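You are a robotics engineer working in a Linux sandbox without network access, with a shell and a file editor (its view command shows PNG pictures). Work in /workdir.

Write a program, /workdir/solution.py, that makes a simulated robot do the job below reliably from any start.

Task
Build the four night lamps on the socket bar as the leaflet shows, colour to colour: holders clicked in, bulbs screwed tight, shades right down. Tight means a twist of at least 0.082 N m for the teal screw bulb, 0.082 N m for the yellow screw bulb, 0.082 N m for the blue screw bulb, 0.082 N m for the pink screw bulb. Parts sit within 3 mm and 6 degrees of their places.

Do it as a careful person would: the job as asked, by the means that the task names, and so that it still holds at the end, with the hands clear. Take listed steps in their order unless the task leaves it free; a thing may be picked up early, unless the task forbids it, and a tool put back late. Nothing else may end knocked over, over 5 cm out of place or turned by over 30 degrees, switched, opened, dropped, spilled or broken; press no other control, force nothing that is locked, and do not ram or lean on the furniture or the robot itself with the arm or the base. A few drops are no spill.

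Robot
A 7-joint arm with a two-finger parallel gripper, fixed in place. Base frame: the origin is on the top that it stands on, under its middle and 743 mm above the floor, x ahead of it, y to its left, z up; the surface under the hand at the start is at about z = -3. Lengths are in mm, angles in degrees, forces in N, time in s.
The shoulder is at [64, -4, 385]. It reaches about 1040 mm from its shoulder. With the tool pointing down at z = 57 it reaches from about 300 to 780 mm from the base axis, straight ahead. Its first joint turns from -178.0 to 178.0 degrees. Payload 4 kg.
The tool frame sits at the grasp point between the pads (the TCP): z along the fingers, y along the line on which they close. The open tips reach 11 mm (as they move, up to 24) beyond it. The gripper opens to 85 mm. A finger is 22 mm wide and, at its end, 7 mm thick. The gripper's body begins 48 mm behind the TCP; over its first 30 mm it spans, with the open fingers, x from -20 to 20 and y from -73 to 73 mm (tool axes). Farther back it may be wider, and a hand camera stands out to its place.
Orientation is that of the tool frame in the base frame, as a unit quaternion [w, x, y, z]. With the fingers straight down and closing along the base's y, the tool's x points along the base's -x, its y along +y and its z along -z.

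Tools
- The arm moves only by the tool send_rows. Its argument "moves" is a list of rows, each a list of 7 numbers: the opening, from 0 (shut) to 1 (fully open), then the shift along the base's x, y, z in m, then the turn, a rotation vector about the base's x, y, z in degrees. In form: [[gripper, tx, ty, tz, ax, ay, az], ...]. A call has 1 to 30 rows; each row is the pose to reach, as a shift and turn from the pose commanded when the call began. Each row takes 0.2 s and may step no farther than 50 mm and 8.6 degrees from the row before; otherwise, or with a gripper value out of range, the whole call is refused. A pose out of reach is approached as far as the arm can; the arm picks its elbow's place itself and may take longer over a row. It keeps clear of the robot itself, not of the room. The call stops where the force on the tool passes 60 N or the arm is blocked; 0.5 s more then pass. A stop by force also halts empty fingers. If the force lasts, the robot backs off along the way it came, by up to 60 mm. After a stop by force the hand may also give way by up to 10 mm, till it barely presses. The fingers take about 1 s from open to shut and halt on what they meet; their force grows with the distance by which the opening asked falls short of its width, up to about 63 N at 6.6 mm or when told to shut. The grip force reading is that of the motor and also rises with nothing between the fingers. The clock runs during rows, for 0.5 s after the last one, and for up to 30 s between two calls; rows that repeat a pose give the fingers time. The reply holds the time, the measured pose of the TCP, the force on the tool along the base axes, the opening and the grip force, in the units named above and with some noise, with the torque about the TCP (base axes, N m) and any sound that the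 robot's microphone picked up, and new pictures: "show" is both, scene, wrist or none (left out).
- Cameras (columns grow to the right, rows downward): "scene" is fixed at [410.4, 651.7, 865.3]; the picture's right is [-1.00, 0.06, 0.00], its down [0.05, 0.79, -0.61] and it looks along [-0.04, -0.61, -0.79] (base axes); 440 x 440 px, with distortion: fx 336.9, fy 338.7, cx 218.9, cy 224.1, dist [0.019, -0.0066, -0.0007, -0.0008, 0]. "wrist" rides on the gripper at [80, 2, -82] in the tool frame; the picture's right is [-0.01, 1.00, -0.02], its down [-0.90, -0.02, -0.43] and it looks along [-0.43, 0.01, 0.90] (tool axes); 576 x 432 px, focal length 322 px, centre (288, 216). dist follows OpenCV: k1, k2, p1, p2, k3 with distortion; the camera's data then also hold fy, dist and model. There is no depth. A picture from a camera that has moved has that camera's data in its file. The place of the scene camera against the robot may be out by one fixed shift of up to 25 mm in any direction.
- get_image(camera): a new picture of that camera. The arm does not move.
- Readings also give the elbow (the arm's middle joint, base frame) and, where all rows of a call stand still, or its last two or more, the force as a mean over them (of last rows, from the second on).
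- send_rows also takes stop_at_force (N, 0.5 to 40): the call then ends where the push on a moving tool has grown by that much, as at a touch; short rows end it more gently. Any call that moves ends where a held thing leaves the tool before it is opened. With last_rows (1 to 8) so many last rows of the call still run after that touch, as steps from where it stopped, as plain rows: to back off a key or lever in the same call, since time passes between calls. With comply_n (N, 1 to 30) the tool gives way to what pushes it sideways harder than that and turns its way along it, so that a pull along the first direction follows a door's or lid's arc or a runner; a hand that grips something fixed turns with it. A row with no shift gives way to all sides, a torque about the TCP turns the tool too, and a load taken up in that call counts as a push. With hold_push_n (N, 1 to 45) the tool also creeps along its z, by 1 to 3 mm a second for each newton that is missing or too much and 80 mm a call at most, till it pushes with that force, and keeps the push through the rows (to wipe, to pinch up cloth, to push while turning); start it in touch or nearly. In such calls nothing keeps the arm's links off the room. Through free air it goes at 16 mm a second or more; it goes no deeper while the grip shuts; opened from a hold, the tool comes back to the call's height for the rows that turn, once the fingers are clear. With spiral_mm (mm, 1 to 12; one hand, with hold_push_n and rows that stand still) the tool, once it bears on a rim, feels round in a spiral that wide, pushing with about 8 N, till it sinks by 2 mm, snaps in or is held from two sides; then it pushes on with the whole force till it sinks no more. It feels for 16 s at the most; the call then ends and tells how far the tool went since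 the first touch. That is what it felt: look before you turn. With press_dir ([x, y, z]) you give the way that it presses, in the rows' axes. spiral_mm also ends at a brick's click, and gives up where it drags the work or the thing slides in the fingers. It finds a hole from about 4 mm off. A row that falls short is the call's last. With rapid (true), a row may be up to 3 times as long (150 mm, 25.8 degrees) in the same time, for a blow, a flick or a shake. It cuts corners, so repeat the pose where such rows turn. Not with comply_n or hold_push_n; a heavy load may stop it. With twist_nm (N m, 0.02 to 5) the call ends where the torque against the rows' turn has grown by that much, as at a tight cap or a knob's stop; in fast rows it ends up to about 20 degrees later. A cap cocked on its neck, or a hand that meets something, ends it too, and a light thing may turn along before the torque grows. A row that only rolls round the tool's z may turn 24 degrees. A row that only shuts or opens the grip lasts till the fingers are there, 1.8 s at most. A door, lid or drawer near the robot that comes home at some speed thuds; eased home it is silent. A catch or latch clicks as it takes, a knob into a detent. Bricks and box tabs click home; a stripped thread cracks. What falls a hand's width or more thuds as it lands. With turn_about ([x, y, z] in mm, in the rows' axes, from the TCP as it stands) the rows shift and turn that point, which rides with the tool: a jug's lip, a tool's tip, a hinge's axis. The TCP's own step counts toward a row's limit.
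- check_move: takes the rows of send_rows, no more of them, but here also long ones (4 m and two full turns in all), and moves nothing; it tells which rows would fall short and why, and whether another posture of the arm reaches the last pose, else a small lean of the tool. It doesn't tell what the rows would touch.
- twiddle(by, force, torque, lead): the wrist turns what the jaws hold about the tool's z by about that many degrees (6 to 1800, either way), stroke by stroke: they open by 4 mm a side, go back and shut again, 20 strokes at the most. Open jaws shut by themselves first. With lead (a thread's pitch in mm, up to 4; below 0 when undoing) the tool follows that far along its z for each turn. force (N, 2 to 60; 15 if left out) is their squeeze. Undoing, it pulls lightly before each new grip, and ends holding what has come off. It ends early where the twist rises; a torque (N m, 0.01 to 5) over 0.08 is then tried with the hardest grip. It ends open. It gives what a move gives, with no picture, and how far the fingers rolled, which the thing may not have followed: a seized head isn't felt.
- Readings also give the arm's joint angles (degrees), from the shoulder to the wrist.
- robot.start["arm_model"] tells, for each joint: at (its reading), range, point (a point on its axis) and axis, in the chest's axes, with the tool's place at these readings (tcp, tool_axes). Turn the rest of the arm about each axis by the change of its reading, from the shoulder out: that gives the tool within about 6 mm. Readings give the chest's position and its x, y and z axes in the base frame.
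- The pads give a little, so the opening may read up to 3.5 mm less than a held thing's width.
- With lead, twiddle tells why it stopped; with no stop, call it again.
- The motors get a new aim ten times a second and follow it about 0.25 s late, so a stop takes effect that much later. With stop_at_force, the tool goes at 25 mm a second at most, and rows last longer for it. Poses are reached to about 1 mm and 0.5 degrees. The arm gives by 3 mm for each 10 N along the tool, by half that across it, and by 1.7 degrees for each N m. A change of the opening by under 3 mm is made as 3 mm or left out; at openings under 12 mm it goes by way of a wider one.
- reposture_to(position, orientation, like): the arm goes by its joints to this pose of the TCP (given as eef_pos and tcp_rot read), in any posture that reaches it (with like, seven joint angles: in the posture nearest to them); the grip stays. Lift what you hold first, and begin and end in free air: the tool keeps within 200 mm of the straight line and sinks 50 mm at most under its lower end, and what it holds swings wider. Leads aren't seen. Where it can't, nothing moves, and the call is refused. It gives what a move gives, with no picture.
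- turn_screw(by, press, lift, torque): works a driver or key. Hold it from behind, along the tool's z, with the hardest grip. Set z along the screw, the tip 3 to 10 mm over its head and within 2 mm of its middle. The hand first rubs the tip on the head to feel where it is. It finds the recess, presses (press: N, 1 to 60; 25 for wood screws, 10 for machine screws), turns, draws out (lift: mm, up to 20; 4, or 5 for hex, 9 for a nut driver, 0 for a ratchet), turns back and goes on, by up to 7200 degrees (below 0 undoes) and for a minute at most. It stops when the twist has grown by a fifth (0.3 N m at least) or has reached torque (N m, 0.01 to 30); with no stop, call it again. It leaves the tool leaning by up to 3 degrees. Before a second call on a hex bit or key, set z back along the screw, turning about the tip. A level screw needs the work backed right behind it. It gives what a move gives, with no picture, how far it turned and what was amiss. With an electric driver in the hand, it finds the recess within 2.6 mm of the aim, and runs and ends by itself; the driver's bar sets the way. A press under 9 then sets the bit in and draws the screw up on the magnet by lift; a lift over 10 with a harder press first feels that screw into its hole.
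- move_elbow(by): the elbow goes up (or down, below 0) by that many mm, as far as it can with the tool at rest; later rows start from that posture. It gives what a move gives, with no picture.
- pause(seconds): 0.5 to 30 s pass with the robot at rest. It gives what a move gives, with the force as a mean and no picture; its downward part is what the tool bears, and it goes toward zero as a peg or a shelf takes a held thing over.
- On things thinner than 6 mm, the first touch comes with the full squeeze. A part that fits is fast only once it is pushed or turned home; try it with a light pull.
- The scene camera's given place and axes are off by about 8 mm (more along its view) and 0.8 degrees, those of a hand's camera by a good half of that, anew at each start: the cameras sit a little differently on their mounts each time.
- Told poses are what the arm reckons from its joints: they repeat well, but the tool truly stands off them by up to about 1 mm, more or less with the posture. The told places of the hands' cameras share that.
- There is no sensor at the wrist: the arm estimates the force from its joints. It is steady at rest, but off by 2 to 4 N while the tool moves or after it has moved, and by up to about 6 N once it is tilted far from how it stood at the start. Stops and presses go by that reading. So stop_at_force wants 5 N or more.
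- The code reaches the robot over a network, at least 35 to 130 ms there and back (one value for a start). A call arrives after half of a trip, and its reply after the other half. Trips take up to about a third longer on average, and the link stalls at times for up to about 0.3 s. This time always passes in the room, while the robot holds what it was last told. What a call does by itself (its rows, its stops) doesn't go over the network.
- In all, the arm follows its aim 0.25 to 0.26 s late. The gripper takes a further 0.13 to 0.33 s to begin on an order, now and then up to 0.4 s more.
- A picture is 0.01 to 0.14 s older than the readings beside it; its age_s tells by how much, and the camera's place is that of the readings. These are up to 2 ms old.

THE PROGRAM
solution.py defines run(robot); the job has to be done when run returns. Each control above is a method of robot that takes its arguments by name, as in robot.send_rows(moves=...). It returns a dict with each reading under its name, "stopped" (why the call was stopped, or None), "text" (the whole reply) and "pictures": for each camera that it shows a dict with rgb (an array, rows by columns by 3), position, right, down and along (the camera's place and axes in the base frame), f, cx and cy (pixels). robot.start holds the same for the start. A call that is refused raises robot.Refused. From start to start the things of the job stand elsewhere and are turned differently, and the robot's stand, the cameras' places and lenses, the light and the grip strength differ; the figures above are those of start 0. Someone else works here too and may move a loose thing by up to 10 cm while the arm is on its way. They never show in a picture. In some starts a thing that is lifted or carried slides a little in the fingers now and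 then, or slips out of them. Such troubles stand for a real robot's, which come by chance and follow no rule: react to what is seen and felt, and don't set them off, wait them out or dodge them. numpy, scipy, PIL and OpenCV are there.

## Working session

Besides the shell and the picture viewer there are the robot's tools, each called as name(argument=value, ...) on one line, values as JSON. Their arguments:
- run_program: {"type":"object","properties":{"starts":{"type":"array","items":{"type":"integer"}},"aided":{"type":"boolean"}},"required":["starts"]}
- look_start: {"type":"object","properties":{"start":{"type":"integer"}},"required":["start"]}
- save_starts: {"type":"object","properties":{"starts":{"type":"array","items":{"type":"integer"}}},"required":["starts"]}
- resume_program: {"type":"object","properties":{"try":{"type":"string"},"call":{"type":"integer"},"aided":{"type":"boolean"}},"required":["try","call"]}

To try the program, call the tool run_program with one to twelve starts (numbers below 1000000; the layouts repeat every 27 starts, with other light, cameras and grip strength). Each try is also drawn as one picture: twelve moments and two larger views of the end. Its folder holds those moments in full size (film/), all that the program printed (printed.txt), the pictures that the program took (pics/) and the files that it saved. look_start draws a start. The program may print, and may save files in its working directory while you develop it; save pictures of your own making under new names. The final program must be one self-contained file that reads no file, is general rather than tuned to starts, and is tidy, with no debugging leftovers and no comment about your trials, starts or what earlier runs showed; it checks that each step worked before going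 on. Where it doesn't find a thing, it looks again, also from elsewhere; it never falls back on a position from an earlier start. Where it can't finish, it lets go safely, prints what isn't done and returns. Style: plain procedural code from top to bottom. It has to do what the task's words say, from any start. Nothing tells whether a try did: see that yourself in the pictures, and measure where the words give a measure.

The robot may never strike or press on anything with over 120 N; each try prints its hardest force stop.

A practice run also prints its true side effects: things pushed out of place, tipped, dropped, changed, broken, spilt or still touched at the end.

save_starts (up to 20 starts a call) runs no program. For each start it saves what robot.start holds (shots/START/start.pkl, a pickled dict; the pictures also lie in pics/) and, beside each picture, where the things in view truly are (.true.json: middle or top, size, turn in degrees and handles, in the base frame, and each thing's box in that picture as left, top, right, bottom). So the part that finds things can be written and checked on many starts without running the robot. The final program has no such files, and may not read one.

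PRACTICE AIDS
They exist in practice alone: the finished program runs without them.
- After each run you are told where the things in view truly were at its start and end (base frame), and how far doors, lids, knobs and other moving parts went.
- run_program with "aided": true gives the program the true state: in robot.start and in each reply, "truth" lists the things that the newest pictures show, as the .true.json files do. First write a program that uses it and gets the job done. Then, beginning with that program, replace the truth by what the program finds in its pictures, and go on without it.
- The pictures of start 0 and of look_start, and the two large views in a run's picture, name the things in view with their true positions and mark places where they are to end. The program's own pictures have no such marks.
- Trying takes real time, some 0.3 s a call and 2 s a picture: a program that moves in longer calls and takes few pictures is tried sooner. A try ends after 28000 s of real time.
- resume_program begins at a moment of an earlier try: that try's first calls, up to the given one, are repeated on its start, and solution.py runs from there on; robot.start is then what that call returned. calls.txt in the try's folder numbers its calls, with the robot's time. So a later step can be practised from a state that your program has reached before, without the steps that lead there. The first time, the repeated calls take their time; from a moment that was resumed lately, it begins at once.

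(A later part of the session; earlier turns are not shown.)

```bash
cd /workdir && ls -la . src dev && wc -l src/*.py && cat src/10_base.py src/15_things.py
```

```text
.:
total 116
drwxr-xr-x  9 agent agent  4096 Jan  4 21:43 .
drwxr-xr-x 22 root  root   4096 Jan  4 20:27 ..
drwxr-xr-x  2 agent agent  4096 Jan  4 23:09 dev
drwxr-xr-x  2 agent agent  4096 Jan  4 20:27 pics
drwxr-xr-x 40 agent agent  4096 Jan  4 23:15 runs
drwxr-xr-x 29 agent agent  4096 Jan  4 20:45 shots
-rw-r--r--  1 agent agent 78897 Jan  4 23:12 solution.py
drwxr-xr-x  2 agent agent  4096 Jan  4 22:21 src
drwxr-xr-x  3 agent agent  4096 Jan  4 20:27 start0
drwxr-xr-x  2 agent agent  4096 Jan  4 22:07 view

dev:
total 104
drwxr-xr-x 2 agent agent 4096 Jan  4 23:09 .
drwxr-xr-x 9 agent agent 4096 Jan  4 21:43 ..
-rw-r--r-- 1 agent agent  410 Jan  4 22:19 build.py
-rw-r--r-- 1 agent agent 2012 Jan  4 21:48 collect.py
-rw-r--r-- 1 agent agent  870 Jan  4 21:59 data.py
-rw-r--r-- 1 agent agent 2298 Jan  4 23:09 devlog.py
-rw-r--r-- 1 agent agent 1480 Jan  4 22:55 e1.py
-rw-r--r-- 1 agent agent  645 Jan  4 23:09 ed.py
-rw-r--r-- 1 agent agent 1538 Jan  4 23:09 fake.py
-rw-r--r-- 1 agent agent 3894 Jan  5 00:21 h.py
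-rw-r--r-- 1 agent agent  713 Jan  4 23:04 ik.py
-rwxr-xr-x 1 agent agent  304 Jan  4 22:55 lg.sh
-rw-r--r-- 1 agent agent 2495 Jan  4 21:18 lib0.py
-rw-r--r-- 1 agent agent  837 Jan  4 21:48 mont.py
-rw-r--r-- 1 agent agent  707 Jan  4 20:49 s2.py
-rw-r--r-- 1 agent agent 1472 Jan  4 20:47 survey.py
-rw-r--r-- 1 agent agent 1345 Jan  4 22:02 t1.py
-rw-r--r-- 1 agent agent 1266 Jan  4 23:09 t10.py
-rw-r--r-- 1 agent agent 1034 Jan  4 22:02 t2.py
-rw-r--r-- 1 agent agent 1417 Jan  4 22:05 t3.py
-rw-r--r-- 1 agent agent  544 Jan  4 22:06 t4.py
-rw-r--r-- 1 agent agent 1797 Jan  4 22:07 t5.py
-rw-r--r-- 1 agent agent 1192 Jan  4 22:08 t6.py
-rw-r--r-- 1 agent agent 1873 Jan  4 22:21 t7.py
-rw-r--r-- 1 agent agent 1812 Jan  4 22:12 t8.py
-rw-r--r-- 1 agent agent  512 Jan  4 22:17 t9.py

src:
total 100
drwxr-xr-x 2 agent agent  4096 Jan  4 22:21 .
drwxr-xr-x 9 agent agent  4096 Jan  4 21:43 ..
-rw-r--r-- 1 agent agent  3339 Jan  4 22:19 10_base.py
-rw-r--r-- 1 agent agent  3896 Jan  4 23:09 15_things.py
-rw-r--r-- 1 agent agent  9882 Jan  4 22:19 20_sight.py
-rw-r--r-- 1 agent agent 11775 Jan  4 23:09 25_finding.py
-rw-r--r-- 1 agent agent 10741 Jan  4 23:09 30_space.py
-rw-r--r-- 1 agent agent  5304 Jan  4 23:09 40_motion.py
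-rw-r--r-- 1 agent agent  9340 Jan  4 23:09 45_looking.py
-rw-r--r-- 1 agent agent  9696 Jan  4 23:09 50_grips.py
-rw-r--r-- 1 agent agent 12626 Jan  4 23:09 60_job.py
  118 src/10_base.py
   79 src/15_things.py
  189 src/20_sight.py
  209 src/25_finding.py
  212 src/30_space.py
  123 src/40_motion.py
  188 src/45_looking.py
  163 src/50_grips.py
  284 src/60_job.py
 1565 total
"""Builds the four night lamps on the socket bar: holders, then bulbs, then shades.

Lengths are in mm and angles in degrees. A pose is a 4 x 4 matrix in the base frame.
All that is known about the robot and the table lives in one dict, called w.
"""
import itertools

import cv2
import numpy as np
from numpy.lib.stride_tricks import sliding_window_view
from scipy.spatial.transform import Rotation

COLOURS = ("teal", "yellow", "blue", "pink")
KINDS = ("holder", "bulb", "shade")
TIGHT = 0.082
UP = np.array([0.0, 0.0, 1.0])

# The labels that a pixel can get, and their ranges of hue and saturation.
TEAL, YELLOW, BLUE, PINK, WOOD, WHITE, TABLE, OTHER, HIDDEN = range(9)
HUES = ((TABLE, 95, 190, 0.075, 0.28), (WOOD, 5, 48, 0.2, 1), (TEAL, 164, 208, 0.38, 1),
        (YELLOW, 36, 62, 0.54, 1), (BLUE, 214, 262, 0.38, 1), (PINK, 315, 358, 0.4, 1))
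BAR, RACK = ("bar", WHITE), ("rack", WOOD)

# Leeways for fits: a loose part, a standing one, a thing flat on the table, and the bar as a camera target.
LOOSE = (10, 10, 10, 25, 25, 25)
UPRIGHT = (10, 10, 10, 0, 0, 0)
FLAT = (10, 10, 0, 0, 0, 5)
CALIBRATING = (20, 20, 20, 0, 0, 5, 0.1, 6, 6, 6, 0.5, 0.5, 0.5)

MAP_STEP = 5.0
MAP_CELLS = np.dstack(np.meshgrid(np.arange(-600, 1100, MAP_STEP), np.arange(-900, 1100, MAP_STEP))).astype(np.float32)

# The robot.
SHOULDER = np.array([60.0, 0.0, 385.0])
UPPER_ARM, FOREARM, HAND = 420.8, 314.3, 309.5
NEAREST, FARTHEST = 252.0, 728.0
WIDE = 85.0
AMPLE = 30.0
APPROACH = 45.0
FINGERS_DOWN = np.diag([1.0, -1.0, -1.0])


class Setback(Exception):
    """A step did not work; whoever catches this looks again and tries anew."""


# ---------------------------------------------------------------- geometry

def unit(v):
    v = np.asarray(v, float)
    return v / np.maximum(np.linalg.norm(v, axis=-1, keepdims=True), 1e-9)


def heading(angle):
    return np.array([np.cos(np.radians(angle)), np.sin(np.radians(angle)), 0.0])


def bearing(v):
    return np.degrees(np.arctan2(v[1], v[0]))


def wrap(angle, period=360.0):
    return (angle + period / 2) % period - period / 2


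def turn(vector):
    return cv2.Rodrigues(np.radians(np.asarray(vector, float)))[0]


def turn_between(a, b):
    """The rotation vector, in base axes, that leads from pose a to pose b."""
    return Rotation.from_matrix(b[:3, :3] @ a[:3, :3].T).as_rotvec(degrees=True)


def angle_between(a, b):
    return np.degrees(np.arccos(np.clip(np.sum(unit(a) * unit(b), axis=-1), -1, 1)))


def swing(a, b):
    """The shortest rotation that lays direction a on direction b."""
    return turn(unit(np.cross(a, b)) * angle_between(a, b))


def pose(position=(0, 0, 0), rotation=None):
    result = np.eye(4)
    result[:3, 3] = position
    if rotation is not None:
        result[:3, :3] = rotation
    return result


def inverse(a):
    return np.linalg.inv(a)


def shifted(a, shift):
    result = a.copy()
    result[..., :3, 3] += shift
    return result


def turned_about(a, point, vector):
    rotation = turn(vector)
    return pose(point - rotation @ point, rotation) @ a


def place(a, points):
    return np.asarray(points, float) @ a[:3, :3].T + a[:3, 3]


def distance(a, b):
    return np.linalg.norm(a[:3, 3] - b[:3, 3])


def blend(a, b, share):
    return pose(a[:3, 3] + share * (b[:3, 3] - a[:3, 3]), turn(share * turn_between(a, b)) @ a[:3, :3])


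# ---------------------------------------------------------------- the things, at their usual size
# A thing is named by (kind, label). A part's frame lies in the middle of its coloured body, with z up as it
# is built in and a holder's x through its pins. The bar's frame lies on its top, the rack's on the table.

def lathe(*profile):
    return np.array([radius * heading(a) + height * UP for radius, height in profile for a in range(0, 360, 10)])


def cuboid(low, high):
    return np.array(list(itertools.product(*zip(low, high))), float)


def wall(side):
    """One side of a shade: a stack of sticks with round ends."""
    post = lathe((5.1, -26.7), (5.1, 31))[::3]
    return np.vstack([post + (27.2, 22.9, 0), post + (-27.2, 22.9, 0)]) @ turn(UP * side)


SOCKETS = (-144.0, -48.0, 48.0, 144.0)
RING, RING_HOLE = lathe((30, 0)), lathe((21, 0))
BAR_HEIGHT, PIN_OFFSET, PITCH = 32.0, 8.0, 2.9
THREAD = lathe((7.5, -18), (7, -34), (3, -37.7))

# What the things take up, as boxes or the cylinders that fill them.
BOXES = {
    "holder": (((-14.4, -14.4, -17.6), (14.4, 14.4, 18)), ((-19.4, -19.4, -6.4), (19.4, 19.4, -2.5)),
               ((-10, -10, -35), (10, 10, -17.6))),
    "bulb": (((-13, -13, -15), (13, 13, 18.4)), ((-7, -7, -37.7), (7, 7, -15))),
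    "shade": (((-32, -32, -32), (32, 32, 32)),),
    "bar": (((-195, -40, -BAR_HEIGHT), (195, 40, 0)),),
    "rack": (((-80, -125, 0), (80, 125, 9)), ((17, -118, 9), (67, 118, 27)), ((-62, -118, 9), (-22, 118, 25))),
}

# What shows in a thing's colour, as convex pieces.
SHAPES = {
    "holder": [lathe((13.5, -17.6), (14.4, -16.7), (14.4, -6.4)), lathe((14.4, -2.5), (14.4, 16.4), (13.1, 18)),
               lathe((18.9, -6.4), (19.4, -5.9), (19.4, -3), (18.9, -2.5))],
    "bulb": [lathe((7.5, -18.5), (13, -9.6), (13, 7), (12, 11.5), (9.8, 15), (5.9, 17.5), (0, 18.4))],
    "shade": [cuboid((-26, -26, -26.7), (26, 26, 31))] + [wall(side) for side in (0, 90, 180, 270)],
    "bar": [cuboid(*BOXES["bar"][0]) * (1, 1, 0)],
    "rack": [cuboid(*box) for box in BOXES["rack"]],
}

# A carried part as balls (x, y, z, radius).
BALLS = {
    "holder": np.array([(0, 0, 6, 18), (0, 0, -5, 20), (0, 0, -26, 12)], float),
    "bulb": np.array([(0, 0, 6, 14), (0, 0, -9, 14), (0, 0, -30, 9)], float),
    "shade": np.array([(*corner, 21) for corner in cuboid((-17, -17, -17), (17, 17, 17))]),
}

# The ways a part may rest, each with a leeway and how likely it is, and the width of its blob in a picture.
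LYING = [turn(UP * a) @ turn((0, 90, 0)) for a in range(0, 360, 45)]
RESTS = {
    "holder": [(np.eye(3), UPRIGHT, 1.1), (np.eye(3), LOOSE, 1), (FINGERS_DOWN, LOOSE, 0.9)]
    + [(rest, LOOSE, 1) for rest in LYING],
    "bulb": [(np.eye(3), UPRIGHT, 1.2), (np.eye(3), LOOSE, 1)] + [(rest, LOOSE, 1) for rest in LYING],
    "shade": [(turn(UP * a), LOOSE, 1) for a in (0, 30, 60)] + [(rest, LOOSE, 0.88) for rest in LYING[:4]],
}
BLOB_SIZES = {"holder": (20, 52), "bulb": (14, 48), "shade": (40, 115)}

# For each part: its width in the fingers, its two ends along z, and in how many turns it fits its place.
WIDTH = {"holder": 28.8, "bulb": 26.0, "shade": 56.0}
ENDS = {"holder": (-35.0, 18.0), "bulb": (-37.7, 18.4), "shade": (-32.0, 32.0)}
SYMMETRY = {"holder": 2, "bulb": 36, "shade": 4}

# Its height over the table in the rack, and over the bar when it is home.
IN_RACK = {"holder": 44.7, "bulb": 46.7}
HOME = {"holder": 17.8, "bulb": 56.6, "shade": 47.3}

# How far above its home it is clear of the lamp, has found its way in, and is lowered to at first.
CLEAR = {"holder": 17.5, "bulb": 17.0, "shade": 60.0}
INSIDE = {"holder": 15.6, "bulb": 11.5, "shade": 8.0}
SET_DOWN = {"holder": 3.0, "bulb": 5.0, "shade": 2.5}

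# By how much the fingers are told to close on it, and by how much they open to let it go.
SQUEEZE = {"holder": 8.0, "bulb": 6.0, "shade": 6.0}
RELEASE = {"holder": 14.0, "bulb": 12.0, "shade": 14.0}
```

```bash
cd /workdir && cat src/20_sight.py src/25_finding.py
```

```text
# ---------------------------------------------------------------- pictures

def camera_pose(data):
    return pose(data["position"], Rotation.from_matrix(np.array([data["right"], data["down"], data["along"]]).T).as_matrix())


def as_shot(w, data):
    return {"raw": data["rgb"], "tool": camera_pose(data) @ inverse(w["told mount"]), "gap": w["gap"],
            "focal": data["f"], "middle": np.array([data["cx"] - 0.5, data["cy"] - 0.5])}


def camera(w, shot):
    return shot["tool"] @ w["mount"]


def project(w, shot, points):
    """Where points show in a picture, and how deep they lie."""
    eye = camera(w, shot)
    local = (points - eye[:3, 3]) @ eye[:3, :3]
    depth = np.maximum(local[..., 2:], 5.0)
    return shot["middle"] + shot["focal"] * local[..., :2] / depth, depth[..., 0]


def rays(w, shot, pixels):
    flat = (pixels - shot["middle"]) / shot["focal"]
    return unit(np.concatenate([flat, np.ones_like(flat[..., :1])], axis=-1) @ camera(w, shot)[:3, :3].T)


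def sample(image, pixels, beyond=0):
    """An image's values at pixels: interpolated for colours, the nearest for labels."""
    grid = np.clip(pixels, -99, 9999).astype(np.float32).reshape(-1, pixels.shape[-2], 2)
    mode = cv2.INTER_LINEAR if image.dtype == np.float32 else cv2.INTER_NEAREST
    values = cv2.remap(image, grid, None, mode, borderValue=beyond)
    return values.reshape(pixels.shape[:-1] + image.shape[2:])


def paint(w, shot, image, pieces, value, margin):
    """Fills the outlines of convex pieces, grown by a margin in pixels."""
    for piece in pieces:
        pixels, depth = project(w, shot, piece)
        if depth.min() > 5:
            hull = cv2.convexHull(np.round(pixels).astype(np.int32))
            cv2.fillConvexPoly(image, hull, value)
            cv2.polylines(image, [hull], True, value, 2 * margin + 1)


def finger_pieces(gap):
    half, tip = gap / 2, fingertip(gap)
    pad = cuboid((-11, half, tip - 38), (11, half + 7.5, tip))
    rib = cuboid((-8, half + 7, tip - 48), (8, half + 15, tip - 6))
    knuckle = np.vstack([cuboid((-19, half + 2, tip - 52), (19, half + 32, tip - 38)),
                         cuboid((-19, 8, -85), (19, 66, -75))])
    return [piece * (1, side, 1) for piece in (pad, rib, knuckle) for side in (-1, 1)]


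def develop(w, shot):
    """Balances a picture's colours and gives each pixel a label."""
    shot["rgb"] = (shot["raw"] / w["white"]).astype(np.float32)
    hue, strength, light = cv2.split(cv2.cvtColor(cv2.GaussianBlur(shot["rgb"], (0, 0), 0.8), cv2.COLOR_RGB2HSV))
    labels = np.full(hue.shape, OTHER, np.uint8)
    labels[(strength < 0.09) & (light > 0.55)] = WHITE
    for label, low, high, weakest, strongest in HUES:
        labels[((hue - low) % 360 < high - low) & (strength > weakest) & (strength <= strongest)
               & (strength * light > 0.022)] = label
    paint(w, shot, labels, [place(shot["tool"], piece) for piece in finger_pieces(shot["gap"])], HIDDEN, 3)
    shot["labels"] = labels
    return shot


# ---------------------------------------------------------------- fitting outlines to pictures

def socket(w, colour, bar=None):
    return (w["at"][BAR] if bar is None else bar) @ pose((SOCKETS[w["order"].index(colour)] * w["scale"], 0, 0))


def solid(w, thing, frame):
    return [place(frame, piece * w["scale"]) for piece in SHAPES[thing[0]]]


def labels_for(w, shot, thing):
    """A picture's labels, with all hidden that may cover this thing or be mistaken for it."""
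    labels = shot["labels"].copy()
    if thing not in (BAR, w["held"]):
        labels[(labels < len(COLOURS)) & (labels != thing[1])] = HIDDEN
    for other, frame in w["at"].items():
        if other != thing and other[0] in KINDS and (other[1] == thing[1] or thing == BAR):
            paint(w, shot, labels, solid(w, other, shot["tool"] @ w["in_hand"] if other == w["held"] else frame), HIDDEN, 2)
    if thing[0] in KINDS:
        ring = np.zeros_like(labels)
        paint(w, shot, ring, [place(socket(w, thing[1]), RING * w["scale"])], 1, 1)
        paint(w, shot, ring, [place(socket(w, thing[1]), RING_HOLE * w["scale"] * 0.95)], 0, 0)
        labels[ring > 0] = HIDDEN
    return labels


def outline(w, shot, pieces, covers=()):
    """Points on the joint outline of convex pieces, and its outward normals, where no cover lies beside it."""
    points, normals, sides = [], [], []
    for piece in [*pieces, *covers]:
        pixels = project(w, shot, piece)[0]
        hull = cv2.convexHull(pixels.astype(np.float32), returnPoints=False)[:, 0]
        steps = pixels[np.roll(hull, -1)] - pixels[hull]
        marks = np.concatenate([[0], np.cumsum(np.hypot(*steps.T))])
        count = int(np.clip(marks[-1] / 4, 16, 70))
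        where = np.interp((np.arange(count) + 0.5) / count * marks[-1], marks, np.arange(len(marks)))
        index = np.minimum(where.astype(int), len(hull) - 1)
        outward = unit(steps[:, ::-1] * (1, -1))
        points.append(piece[hull][index] + (where - index)[:, None] * (piece[np.roll(hull, -1)] - piece[hull])[index])
        normals.append(outward[index])
        sides.append((outward, np.sum(outward * pixels[hull], axis=1)))
    points, normals = np.vstack(points[:len(pieces)]), np.vstack(normals[:len(pieces)])
    beside = project(w, shot, points)[0] + 1.5 * normals
    free = np.all([(beside @ outward.T - reach).max(axis=1) > 0 for outward, reach in sides], axis=0)
    return points[free], normals[free]


def contours(w, shot, thing, frame):
    """A thing's outline as points, normals and the label that lies inside."""
    covers = [place(frame, THREAD * w["scale"])] if thing[0] == "bulb" else []
    lines = [(*outline(w, shot, solid(w, thing, frame), covers), thing[1])]
    if thing == BAR:
        for colour in w["order"]:
            for circle, side in ((RING, 1), (RING_HOLE, -1)):
                points, normals = outline(w, shot, [place(socket(w, colour, frame), circle * w["scale"])])
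                lines.append((points, side * normals, colour))
    return (np.vstack([points for points, _, _ in lines]), np.vstack([normals for _, normals, _ in lines]),
            np.concatenate([np.full(len(points), label) for points, _, label in lines]))


def seek_edges(shot, labels, pixels, normals, inside, reach):
    """Searches along normals for the label's end: how far out it is, if it was found, if it could be seen."""
    window = max(3, reach // 2)
    steps = np.arange(-reach - window, reach + window) + 0.5
    seen = sample(labels, pixels[:, None] + steps[:, None] * normals[:, None], HIDDEN)
    own = seen == inside[:, None]
    offsets, rows = np.arange(-reach, reach + 1), np.arange(len(pixels))
    contrast = sliding_window_view(own, 2 * window, axis=1) @ np.repeat([1.0, -1.0], window) / window
    best = np.argmax(contrast - 0.2 * np.abs(offsets) / reach, axis=1)
    near = sliding_window_view(seen == HIDDEN, 6, axis=1).any(axis=2)[:, window - 3:]
    visible = ~near[:, reach]
    found = visible & (contrast[rows, best] > 0.6) & ~near[rows, best]
    fine = offsets[best][:, None] + np.arange(-3, 3.1, 0.5)
    colours = sample(shot["rgb"], pixels[:, None] + fine[..., None] * normals[:, None])
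    change = np.sum((colours[:, 2:] - colours[:, :-2]) ** 2, axis=2) ** 1.5 + 1e-12
    return np.sum(change * fine[:, 1:-1], axis=1) / change.sum(axis=1), found, visible


def fit(w, views, thing, frame, leeway, reaches=(9, 5, 3, 0, 0), axes=np.eye(3)):
    """Moves a thing till its outline lies on the edges in (picture, labels) pairs.

    The leeway tells how far each value may be off: shift and turn along the axes and, if given, the size
    of all things and the shift and turn of the camera on the hand. Each round looks for edges as far as its
    reach. Returns the pose and the share of the outline that agrees.
    """
    leeway = np.pad(np.asarray(leeway, float), (0, 13 - len(leeway)))
    screens = blocks(w, RACK, w["at"][RACK])[1:] if thing[0] in KINDS else []
    moved, agreement = np.zeros(13), 0.0
    for reach in reaches:
        slopes, misses, spans, expected = [], [], [], 8
        for shot, labels in views:
            span = int(np.clip(reach * shot["focal"] / project(w, shot, frame[:3, 3])[1], 3, 40))
            points, normals, inside = contours(w, shot, thing, frame)
            pixels, depth = project(w, shot, points)
            offsets, found, visible = seek_edges(shot, labels, pixels, normals, inside, span)
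            eye, arm = camera(w, shot), points - frame[:3, 3]
            visible &= ~screened(points, eye[:3, 3], screens)
            found &= visible
            local = np.column_stack([normals * shot["focal"], -np.sum(normals * (pixels - shot["middle"]), axis=1)])
            slope = local / depth[:, None] @ eye[:3, :3].T
            slopes.append(np.column_stack([
                slope @ axes, np.radians(np.cross(arm, slope)) @ axes, np.sum(slope * arm, axis=1),
                -slope @ eye[:3, :3], np.radians(np.cross(slope, points - eye[:3, 3])) @ eye[:3, :3]])[found])
            misses.append(offsets[found])
            spans += [span] * found.sum()
            expected += 0.95 * visible.sum() + 0.05 * len(visible)
        slopes, misses = np.vstack(slopes) * leeway, np.concatenate(misses)
        step = np.zeros(13)
        for strictness in (1, 1.5, 2, 2.5):
            weighted = slopes.T * 0.5 / (1 + (strictness * (misses - slopes @ step) / spans) ** 2) ** 2
            step = np.linalg.solve(weighted @ slopes + np.eye(13), weighted @ misses - moved)
        agreement = np.sum(np.exp(-((misses - slopes @ step) / 1.5) ** 2)) / expected
        moved += step
        change = step * leeway
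        frame = shifted(turned_about(frame, frame[:3, 3], axes @ change[3:6]), axes @ change[:3])
        w["scale"] *= 1 + change[6]
        w["mount"] = w["mount"] @ pose(change[7:10], turn(change[10:]))
    return frame, agreement


# ---------------------------------------------------------------- finding things in pictures

def spots(w, views, colour):
    """Places where blobs of a colour lie, each with its size and the number of pictures that agree on it."""
    sights = []
    for number, (shot, labels) in enumerate(views):
        _, _, stats, centres = cv2.connectedComponentsWithStats((labels == colour).astype(np.uint8))
        eye = camera(w, shot)
        for area, ray in zip(stats[1:, cv2.CC_STAT_AREA], rays(w, shot, centres[1:])):
            spread = np.sqrt(area * (ray @ eye[:3, 2]) ** 3) / shot["focal"]
            if ray[2] < -0.3 and spread * eye[2, 3] / -ray[2] > 14:
                sights.append((number, spread, *eye[:3, 3], *ray))
    sights = np.array(sights).reshape(-1, 8)
    spreads, eyes, ways = sights[:, 1], sights[:, 2:5], sights[:, 5:]
    heights = w["table"] + np.arange(0, 125, 4.0)
    ranges = (heights - eyes[:, 2:]) / ways[:, 2:]
    points, sizes = eyes[:, None] + ranges[..., None] * ways[:, None], ranges * spreads[:, None]
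    offsets = points[:, :, None] - eyes
    misses = np.linalg.norm(np.cross(offsets, ways), axis=-1) / (6 + 0.1 * np.abs(sizes[..., None]))
    ratios = np.log(np.linalg.norm(offsets, axis=-1) * spreads / np.maximum(sizes[..., None], 1) + 1e-9) / 0.5
    votes = np.exp(-misses ** 2 - ratios ** 2) * (1 - np.abs(heights - w["table"] - 25) / 2000)[:, None]
    result, unused = [], np.ones(len(sights), bool)
    while unused.any():
        support = votes @ unused * unused[:, None]
        best = np.unravel_index(np.argmax(support - ~unused[:, None]), support.shape)
        result.append((points[best], sizes[best], support[best]))
        unused &= votes[best] < 0.1
        unused[best[0]] = False
    return result


def clearest(w, views, point, count):
    """The pictures that show a point best: near, uncovered and from different sides."""
    around = point + np.array([20 * heading(a) for a in range(0, 360, 45)])
    sights = np.array([camera(w, shot)[:3, 3] - point for shot, _ in views])
    worth = np.array([np.mean(sample(shot["labels"], project(w, shot, around)[0], HIDDEN) != HIDDEN) ** 2
                      for shot, _ in views]) / np.linalg.norm(sights, axis=1)
    chosen = []
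    while len(chosen) < count and worth.max() > 0:
        best = np.argmax(worth)
        chosen.append(views[best])
        worth *= np.clip(angle_between(sights, sights[best]) / 25, 0.05, 1)
        worth[best] = 0
    return chosen


def match(w, views, thing, point):
    """The pose of a part near a point, whichever way it rests, and its agreement."""
    views = clearest(w, views, point, 4)
    if not views:
        return pose(point), 0.0
    trials = [(pose(point, rest), 0, leeway, odds) for rest, leeway, odds in RESTS[thing[0]]]
    for count, reaches in ((4, (10, 6, 3, 0)), (1, (5, 3, 0, 0))):
        trials = [(*fit(w, views, thing, frame, leeway, reaches), leeway, odds) for frame, _, leeway, odds in trials]
        trials = sorted(trials, key=lambda trial: -trial[1] * trial[3])[:count]
    return trials[0][:2]


def candidates(w, shots, thing):
    """Poses at which the pictures may show a part, each with its agreement, the likeliest first."""
    views = [(shot, labels_for(w, shot, thing)) for shot in shots]
    smallest, largest = BLOB_SIZES[thing[0]]
    found = []
    for point, size, support in spots(w, views, thing[1]):
        if smallest < size < largest and len(found) < 4 and room_at(point, [w["leaflet"]]) > 4 and on_table(w, point) > 0:
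            frame, agreement = match(w, views, thing, point)
            found.append((frame, agreement * min(1, 0.55 + 0.25 * support)))
    LOG(w, "candidates", thing, [(round(float(a), 2), f[:3, 3].round().tolist()) for f, a in found])  #DEV
    return sorted([entry for entry in found if entry[1] > 0.35], key=lambda entry: -entry[1])


def with_pins(w, shots, frame):
    """Rolls a lying holder's pose about its axis till its two pins lie between edges in the pictures."""
    rolls = np.arange(180)
    pins = np.array([[side * PIN_OFFSET * heading(roll) + z * UP for side in (-1, 1) for z in range(-32, -19)]
                     for roll in rolls])
    points, score = place(frame, pins * w["scale"]), np.zeros(len(rolls))
    for shot in shots:
        across = unit(np.cross(frame[:3, 2], points - camera(w, shot)[:3, 3]))
        stripes = [sample(shot["rgb"], project(w, shot, points + across * offset * w["scale"])[0])
                   for offset in (-2.6, -1.3, 1.3, 2.6)]
        steps = [np.linalg.norm(np.log((stripes[i] + 0.05) / (stripes[i + 1] + 0.05)) @ (np.eye(3) - 0.25), axis=-1)
                 for i in (0, 2)]
        score += np.sqrt(np.sqrt(steps[0] * steps[1])).mean(axis=1)
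    return frame @ pose(rotation=turn(UP * rolls[np.argmax(score)]))


def find_bar(w, shots):
    """Finds the row of four evenly spaced colours and fits the bar to it."""
    views = [(shot, shot["labels"]) for shot in shots]
    choices = [[point for point, size, support in spots(w, views, colour) if size > 20 and support > 1.3][:5]
               for colour in range(len(COLOURS))]
    rows = []
    for points in map(np.array, itertools.product(*choices)):
        along = np.linalg.svd(points - points.mean(axis=0))[2][0]
        order = np.argsort(points @ along)
        stretch, middle = np.polyfit(SOCKETS, points[order], 1)
        if 0.8 < np.linalg.norm(stretch) < 1.2:
            error = np.abs(points[order] - middle - np.outer(SOCKETS, stretch))[:, :2].max()
            rows.append((error, order.tolist(), stretch, middle))
    if not rows or min(row[0] for row in rows) > 15:
        raise Setback("the socket bar is not in sight")
    _, w["order"], stretch, middle = min(rows, key=lambda row: row[0])
    return pose(middle, turn(UP * bearing(stretch))), np.linalg.norm(stretch)


def top_view(w, shots, label, height):
    """A map of a level plane: for each cell, how many pictures show the label there, and how many show it at all."""
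    points = np.dstack([MAP_CELLS, np.full(MAP_CELLS.shape[:2], height)])
    seen = np.array([sample(shot["labels"], project(w, shot, points)[0], HIDDEN) for shot in shots])
    return np.sum(seen == label, axis=0), np.sum(seen != HIDDEN, axis=0)


def patches(mask, width):
    """The outlines of a map's patches that are at least so many cells wide, the largest first."""
    mask = cv2.morphologyEx(mask.astype(np.uint8), cv2.MORPH_OPEN, np.ones((width, width), np.uint8))
    borders = sorted(cv2.findContours(mask, cv2.RETR_EXTERNAL, cv2.CHAIN_APPROX_NONE)[0], key=cv2.contourArea)
    return [MAP_CELLS[border[:, 0, 1], border[:, 0, 0]] for border in borders[::-1]]


def map_table(w, shots):
    """Notes where the table ends and, for each cell, how much bare table lies around it."""
    bare, seen = top_view(w, shots, TABLE, w["table"])
    bare = cv2.medianBlur((bare > 0.4 * seen).astype(np.uint8), 3)
    areas = [patch for patch in patches(bare, 7) if cv2.contourArea(patch) > 150 ** 2]
    if not areas:
        raise Setback("the table is not in sight")
    w["table edge"] = cv2.boxPoints(cv2.minAreaRect(np.vstack(areas)))
    w["bare"] = cv2.distanceTransform(bare, cv2.DIST_L2, 5) * MAP_STEP


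def on_table(w, point):
    return cv2.pointPolygonTest(w["table edge"], (float(point[0]), float(point[1])), True)


def walls(w):
    """A wall may stand at the table's edges behind the leaflet and behind the rack."""
    result, corners = [], np.pad(w["table edge"], ((0, 0), (0, 1)))
    for middle in (corners + np.roll(corners, 1, axis=0)) / 2:
        outward = unit(middle - corners.mean(axis=0))
        if max(outward @ unit(-w["leaflet"][0][:3, 2] * (1, 1, 0)), outward @ unit((w["at"][RACK] - w["at"][BAR])[:3, 3])) > 0.7:
            result.append(block(pose(middle, turn(UP * bearing(outward))), (5, -2000, -100), (500, 2000, 2000)))
    return result


def find_rack(w, shots):
    """Fits the board with the two rails to each patch of wood and keeps the best."""
    views = [(shot, shot["labels"]) for shot in shots]
    wood, seen = top_view(w, shots, WOOD, w["table"] + 15)
    trials = []
    for patch in patches(wood > 0.3 * seen, 3)[:5]:
        middle, sides, angle = cv2.minAreaRect(patch)
        if 110 < min(sides) and max(sides) < 330 and on_table(w, middle) > 0:
            for yaw in angle + 90 * (sides[0] > sides[1]) + np.array([0, 180]):
                start = pose((*middle, w["table"]), turn(UP * yaw))
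                trials.append(fit(w, clearest(w, views, start[:3, 3], 5), RACK, start, FLAT, (20, 12, 6, 0, 0)))
    LOG(w, "rack", [(round(float(a), 2), f[:3, 3].round().tolist()) for f, a in trials])  #DEV
    frame, agreement = max(trials, key=lambda trial: trial[1], default=(None, 0))
    if agreement < 0.4:
        raise Setback("the bulb board is not in sight")
    return frame


def print_points(w, shots):
    """Points in space of the fine detail that pairs of pictures share."""
    sift, matcher = cv2.SIFT_create(700), cv2.BFMatcher()
    features = [sift.detectAndCompute(cv2.cvtColor(shot["raw"], cv2.COLOR_RGB2GRAY),
                                      (shot["labels"] != HIDDEN).astype(np.uint8)) for shot in shots]
    points = [np.zeros((0, 3))]
    for (a, (keys_a, marks_a)), (b, (keys_b, marks_b)) in itertools.combinations(zip(shots, features), 2):
        base = camera(w, b)[:3, 3] - camera(w, a)[:3, 3]
        if min(len(keys_a), len(keys_b)) < 2 or not 70 < np.linalg.norm(base) < 400:
            continue
        pairs = [first for first, second in matcher.knnMatch(marks_a, marks_b, 2) if first.distance < 0.8 * second.distance]
        from_a = rays(w, a, np.array([keys_a[pair.queryIdx].pt for pair in pairs]).reshape(-1, 2))
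        from_b = rays(w, b, np.array([keys_b[pair.trainIdx].pt for pair in pairs]).reshape(-1, 2))
        across = np.cross(from_a, from_b)
        ranges = np.sum(np.cross(base, from_b) * across, axis=1) / (np.sum(across ** 2, axis=1) + 1e-9)
        meet = (np.abs(unit(across) @ base) < 2.5) & (ranges > 100) & (ranges < 900)
        points.append(camera(w, a)[:3, 3] + ranges[meet, None] * from_a[meet])
    return np.vstack(points)


def find_leaflet(w, shots):
    """The leaflet on its easel as an obstacle: the steep plane that holds the most print, as far as it is paper."""
    points = print_points(w, shots)
    points = points[points[:, 2] > w["table"] + 15]
    if len(points) < 30:
        raise Setback("the leaflet is not in sight")
    a, b, c = points[np.random.default_rng(0).integers(len(points), size=(3, 1500))]
    normals = unit(np.cross(b - a, c - a))
    near = np.abs(points @ normals.T - np.sum(normals * a, axis=1)) < 4
    points = points[near[:, np.argmax(near.sum(axis=0) * (np.abs(np.abs(normals[:, 2]) - 0.5) < 0.3))]]
    middle = points.mean(axis=0)
    normal = np.linalg.svd(points - middle, full_matrices=False)[2][2]
    normal *= np.sign(normal[2])
    across = unit(np.cross(UP, normal))
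    upward = np.cross(normal, across)
    frame = pose(middle - upward * (middle[2] - w["table"]) / upward[2], np.column_stack([across, upward, normal]))
    marks = np.arange(-360, 360, 4.0)
    foot = place(frame, [[(mark, up, 0) for mark in marks] for up in range(8, 130, 6)])
    seen = np.vstack([sample(shot["labels"], project(w, shot, foot)[0], HIDDEN) for shot in shots])
    paper = np.sum(seen == WHITE, axis=0) / np.maximum(np.sum(seen != HIDDEN, axis=0), 1)
    balance = np.cumsum(paper - 0.45 * np.median(paper[np.abs(marks) < 60]))
    left, right = marks[np.argmin(balance[marks < 0])], marks[marks >= 0][np.argmax(balance[marks >= 0])]
    LOG(w, "leaflet", len(points), frame[:3, 3], left, right)  #DEV
    return block(frame, (left - 4, -120, -0.4 * (right - left)), (right + 6, 0.76 * (right - left), 2))
```

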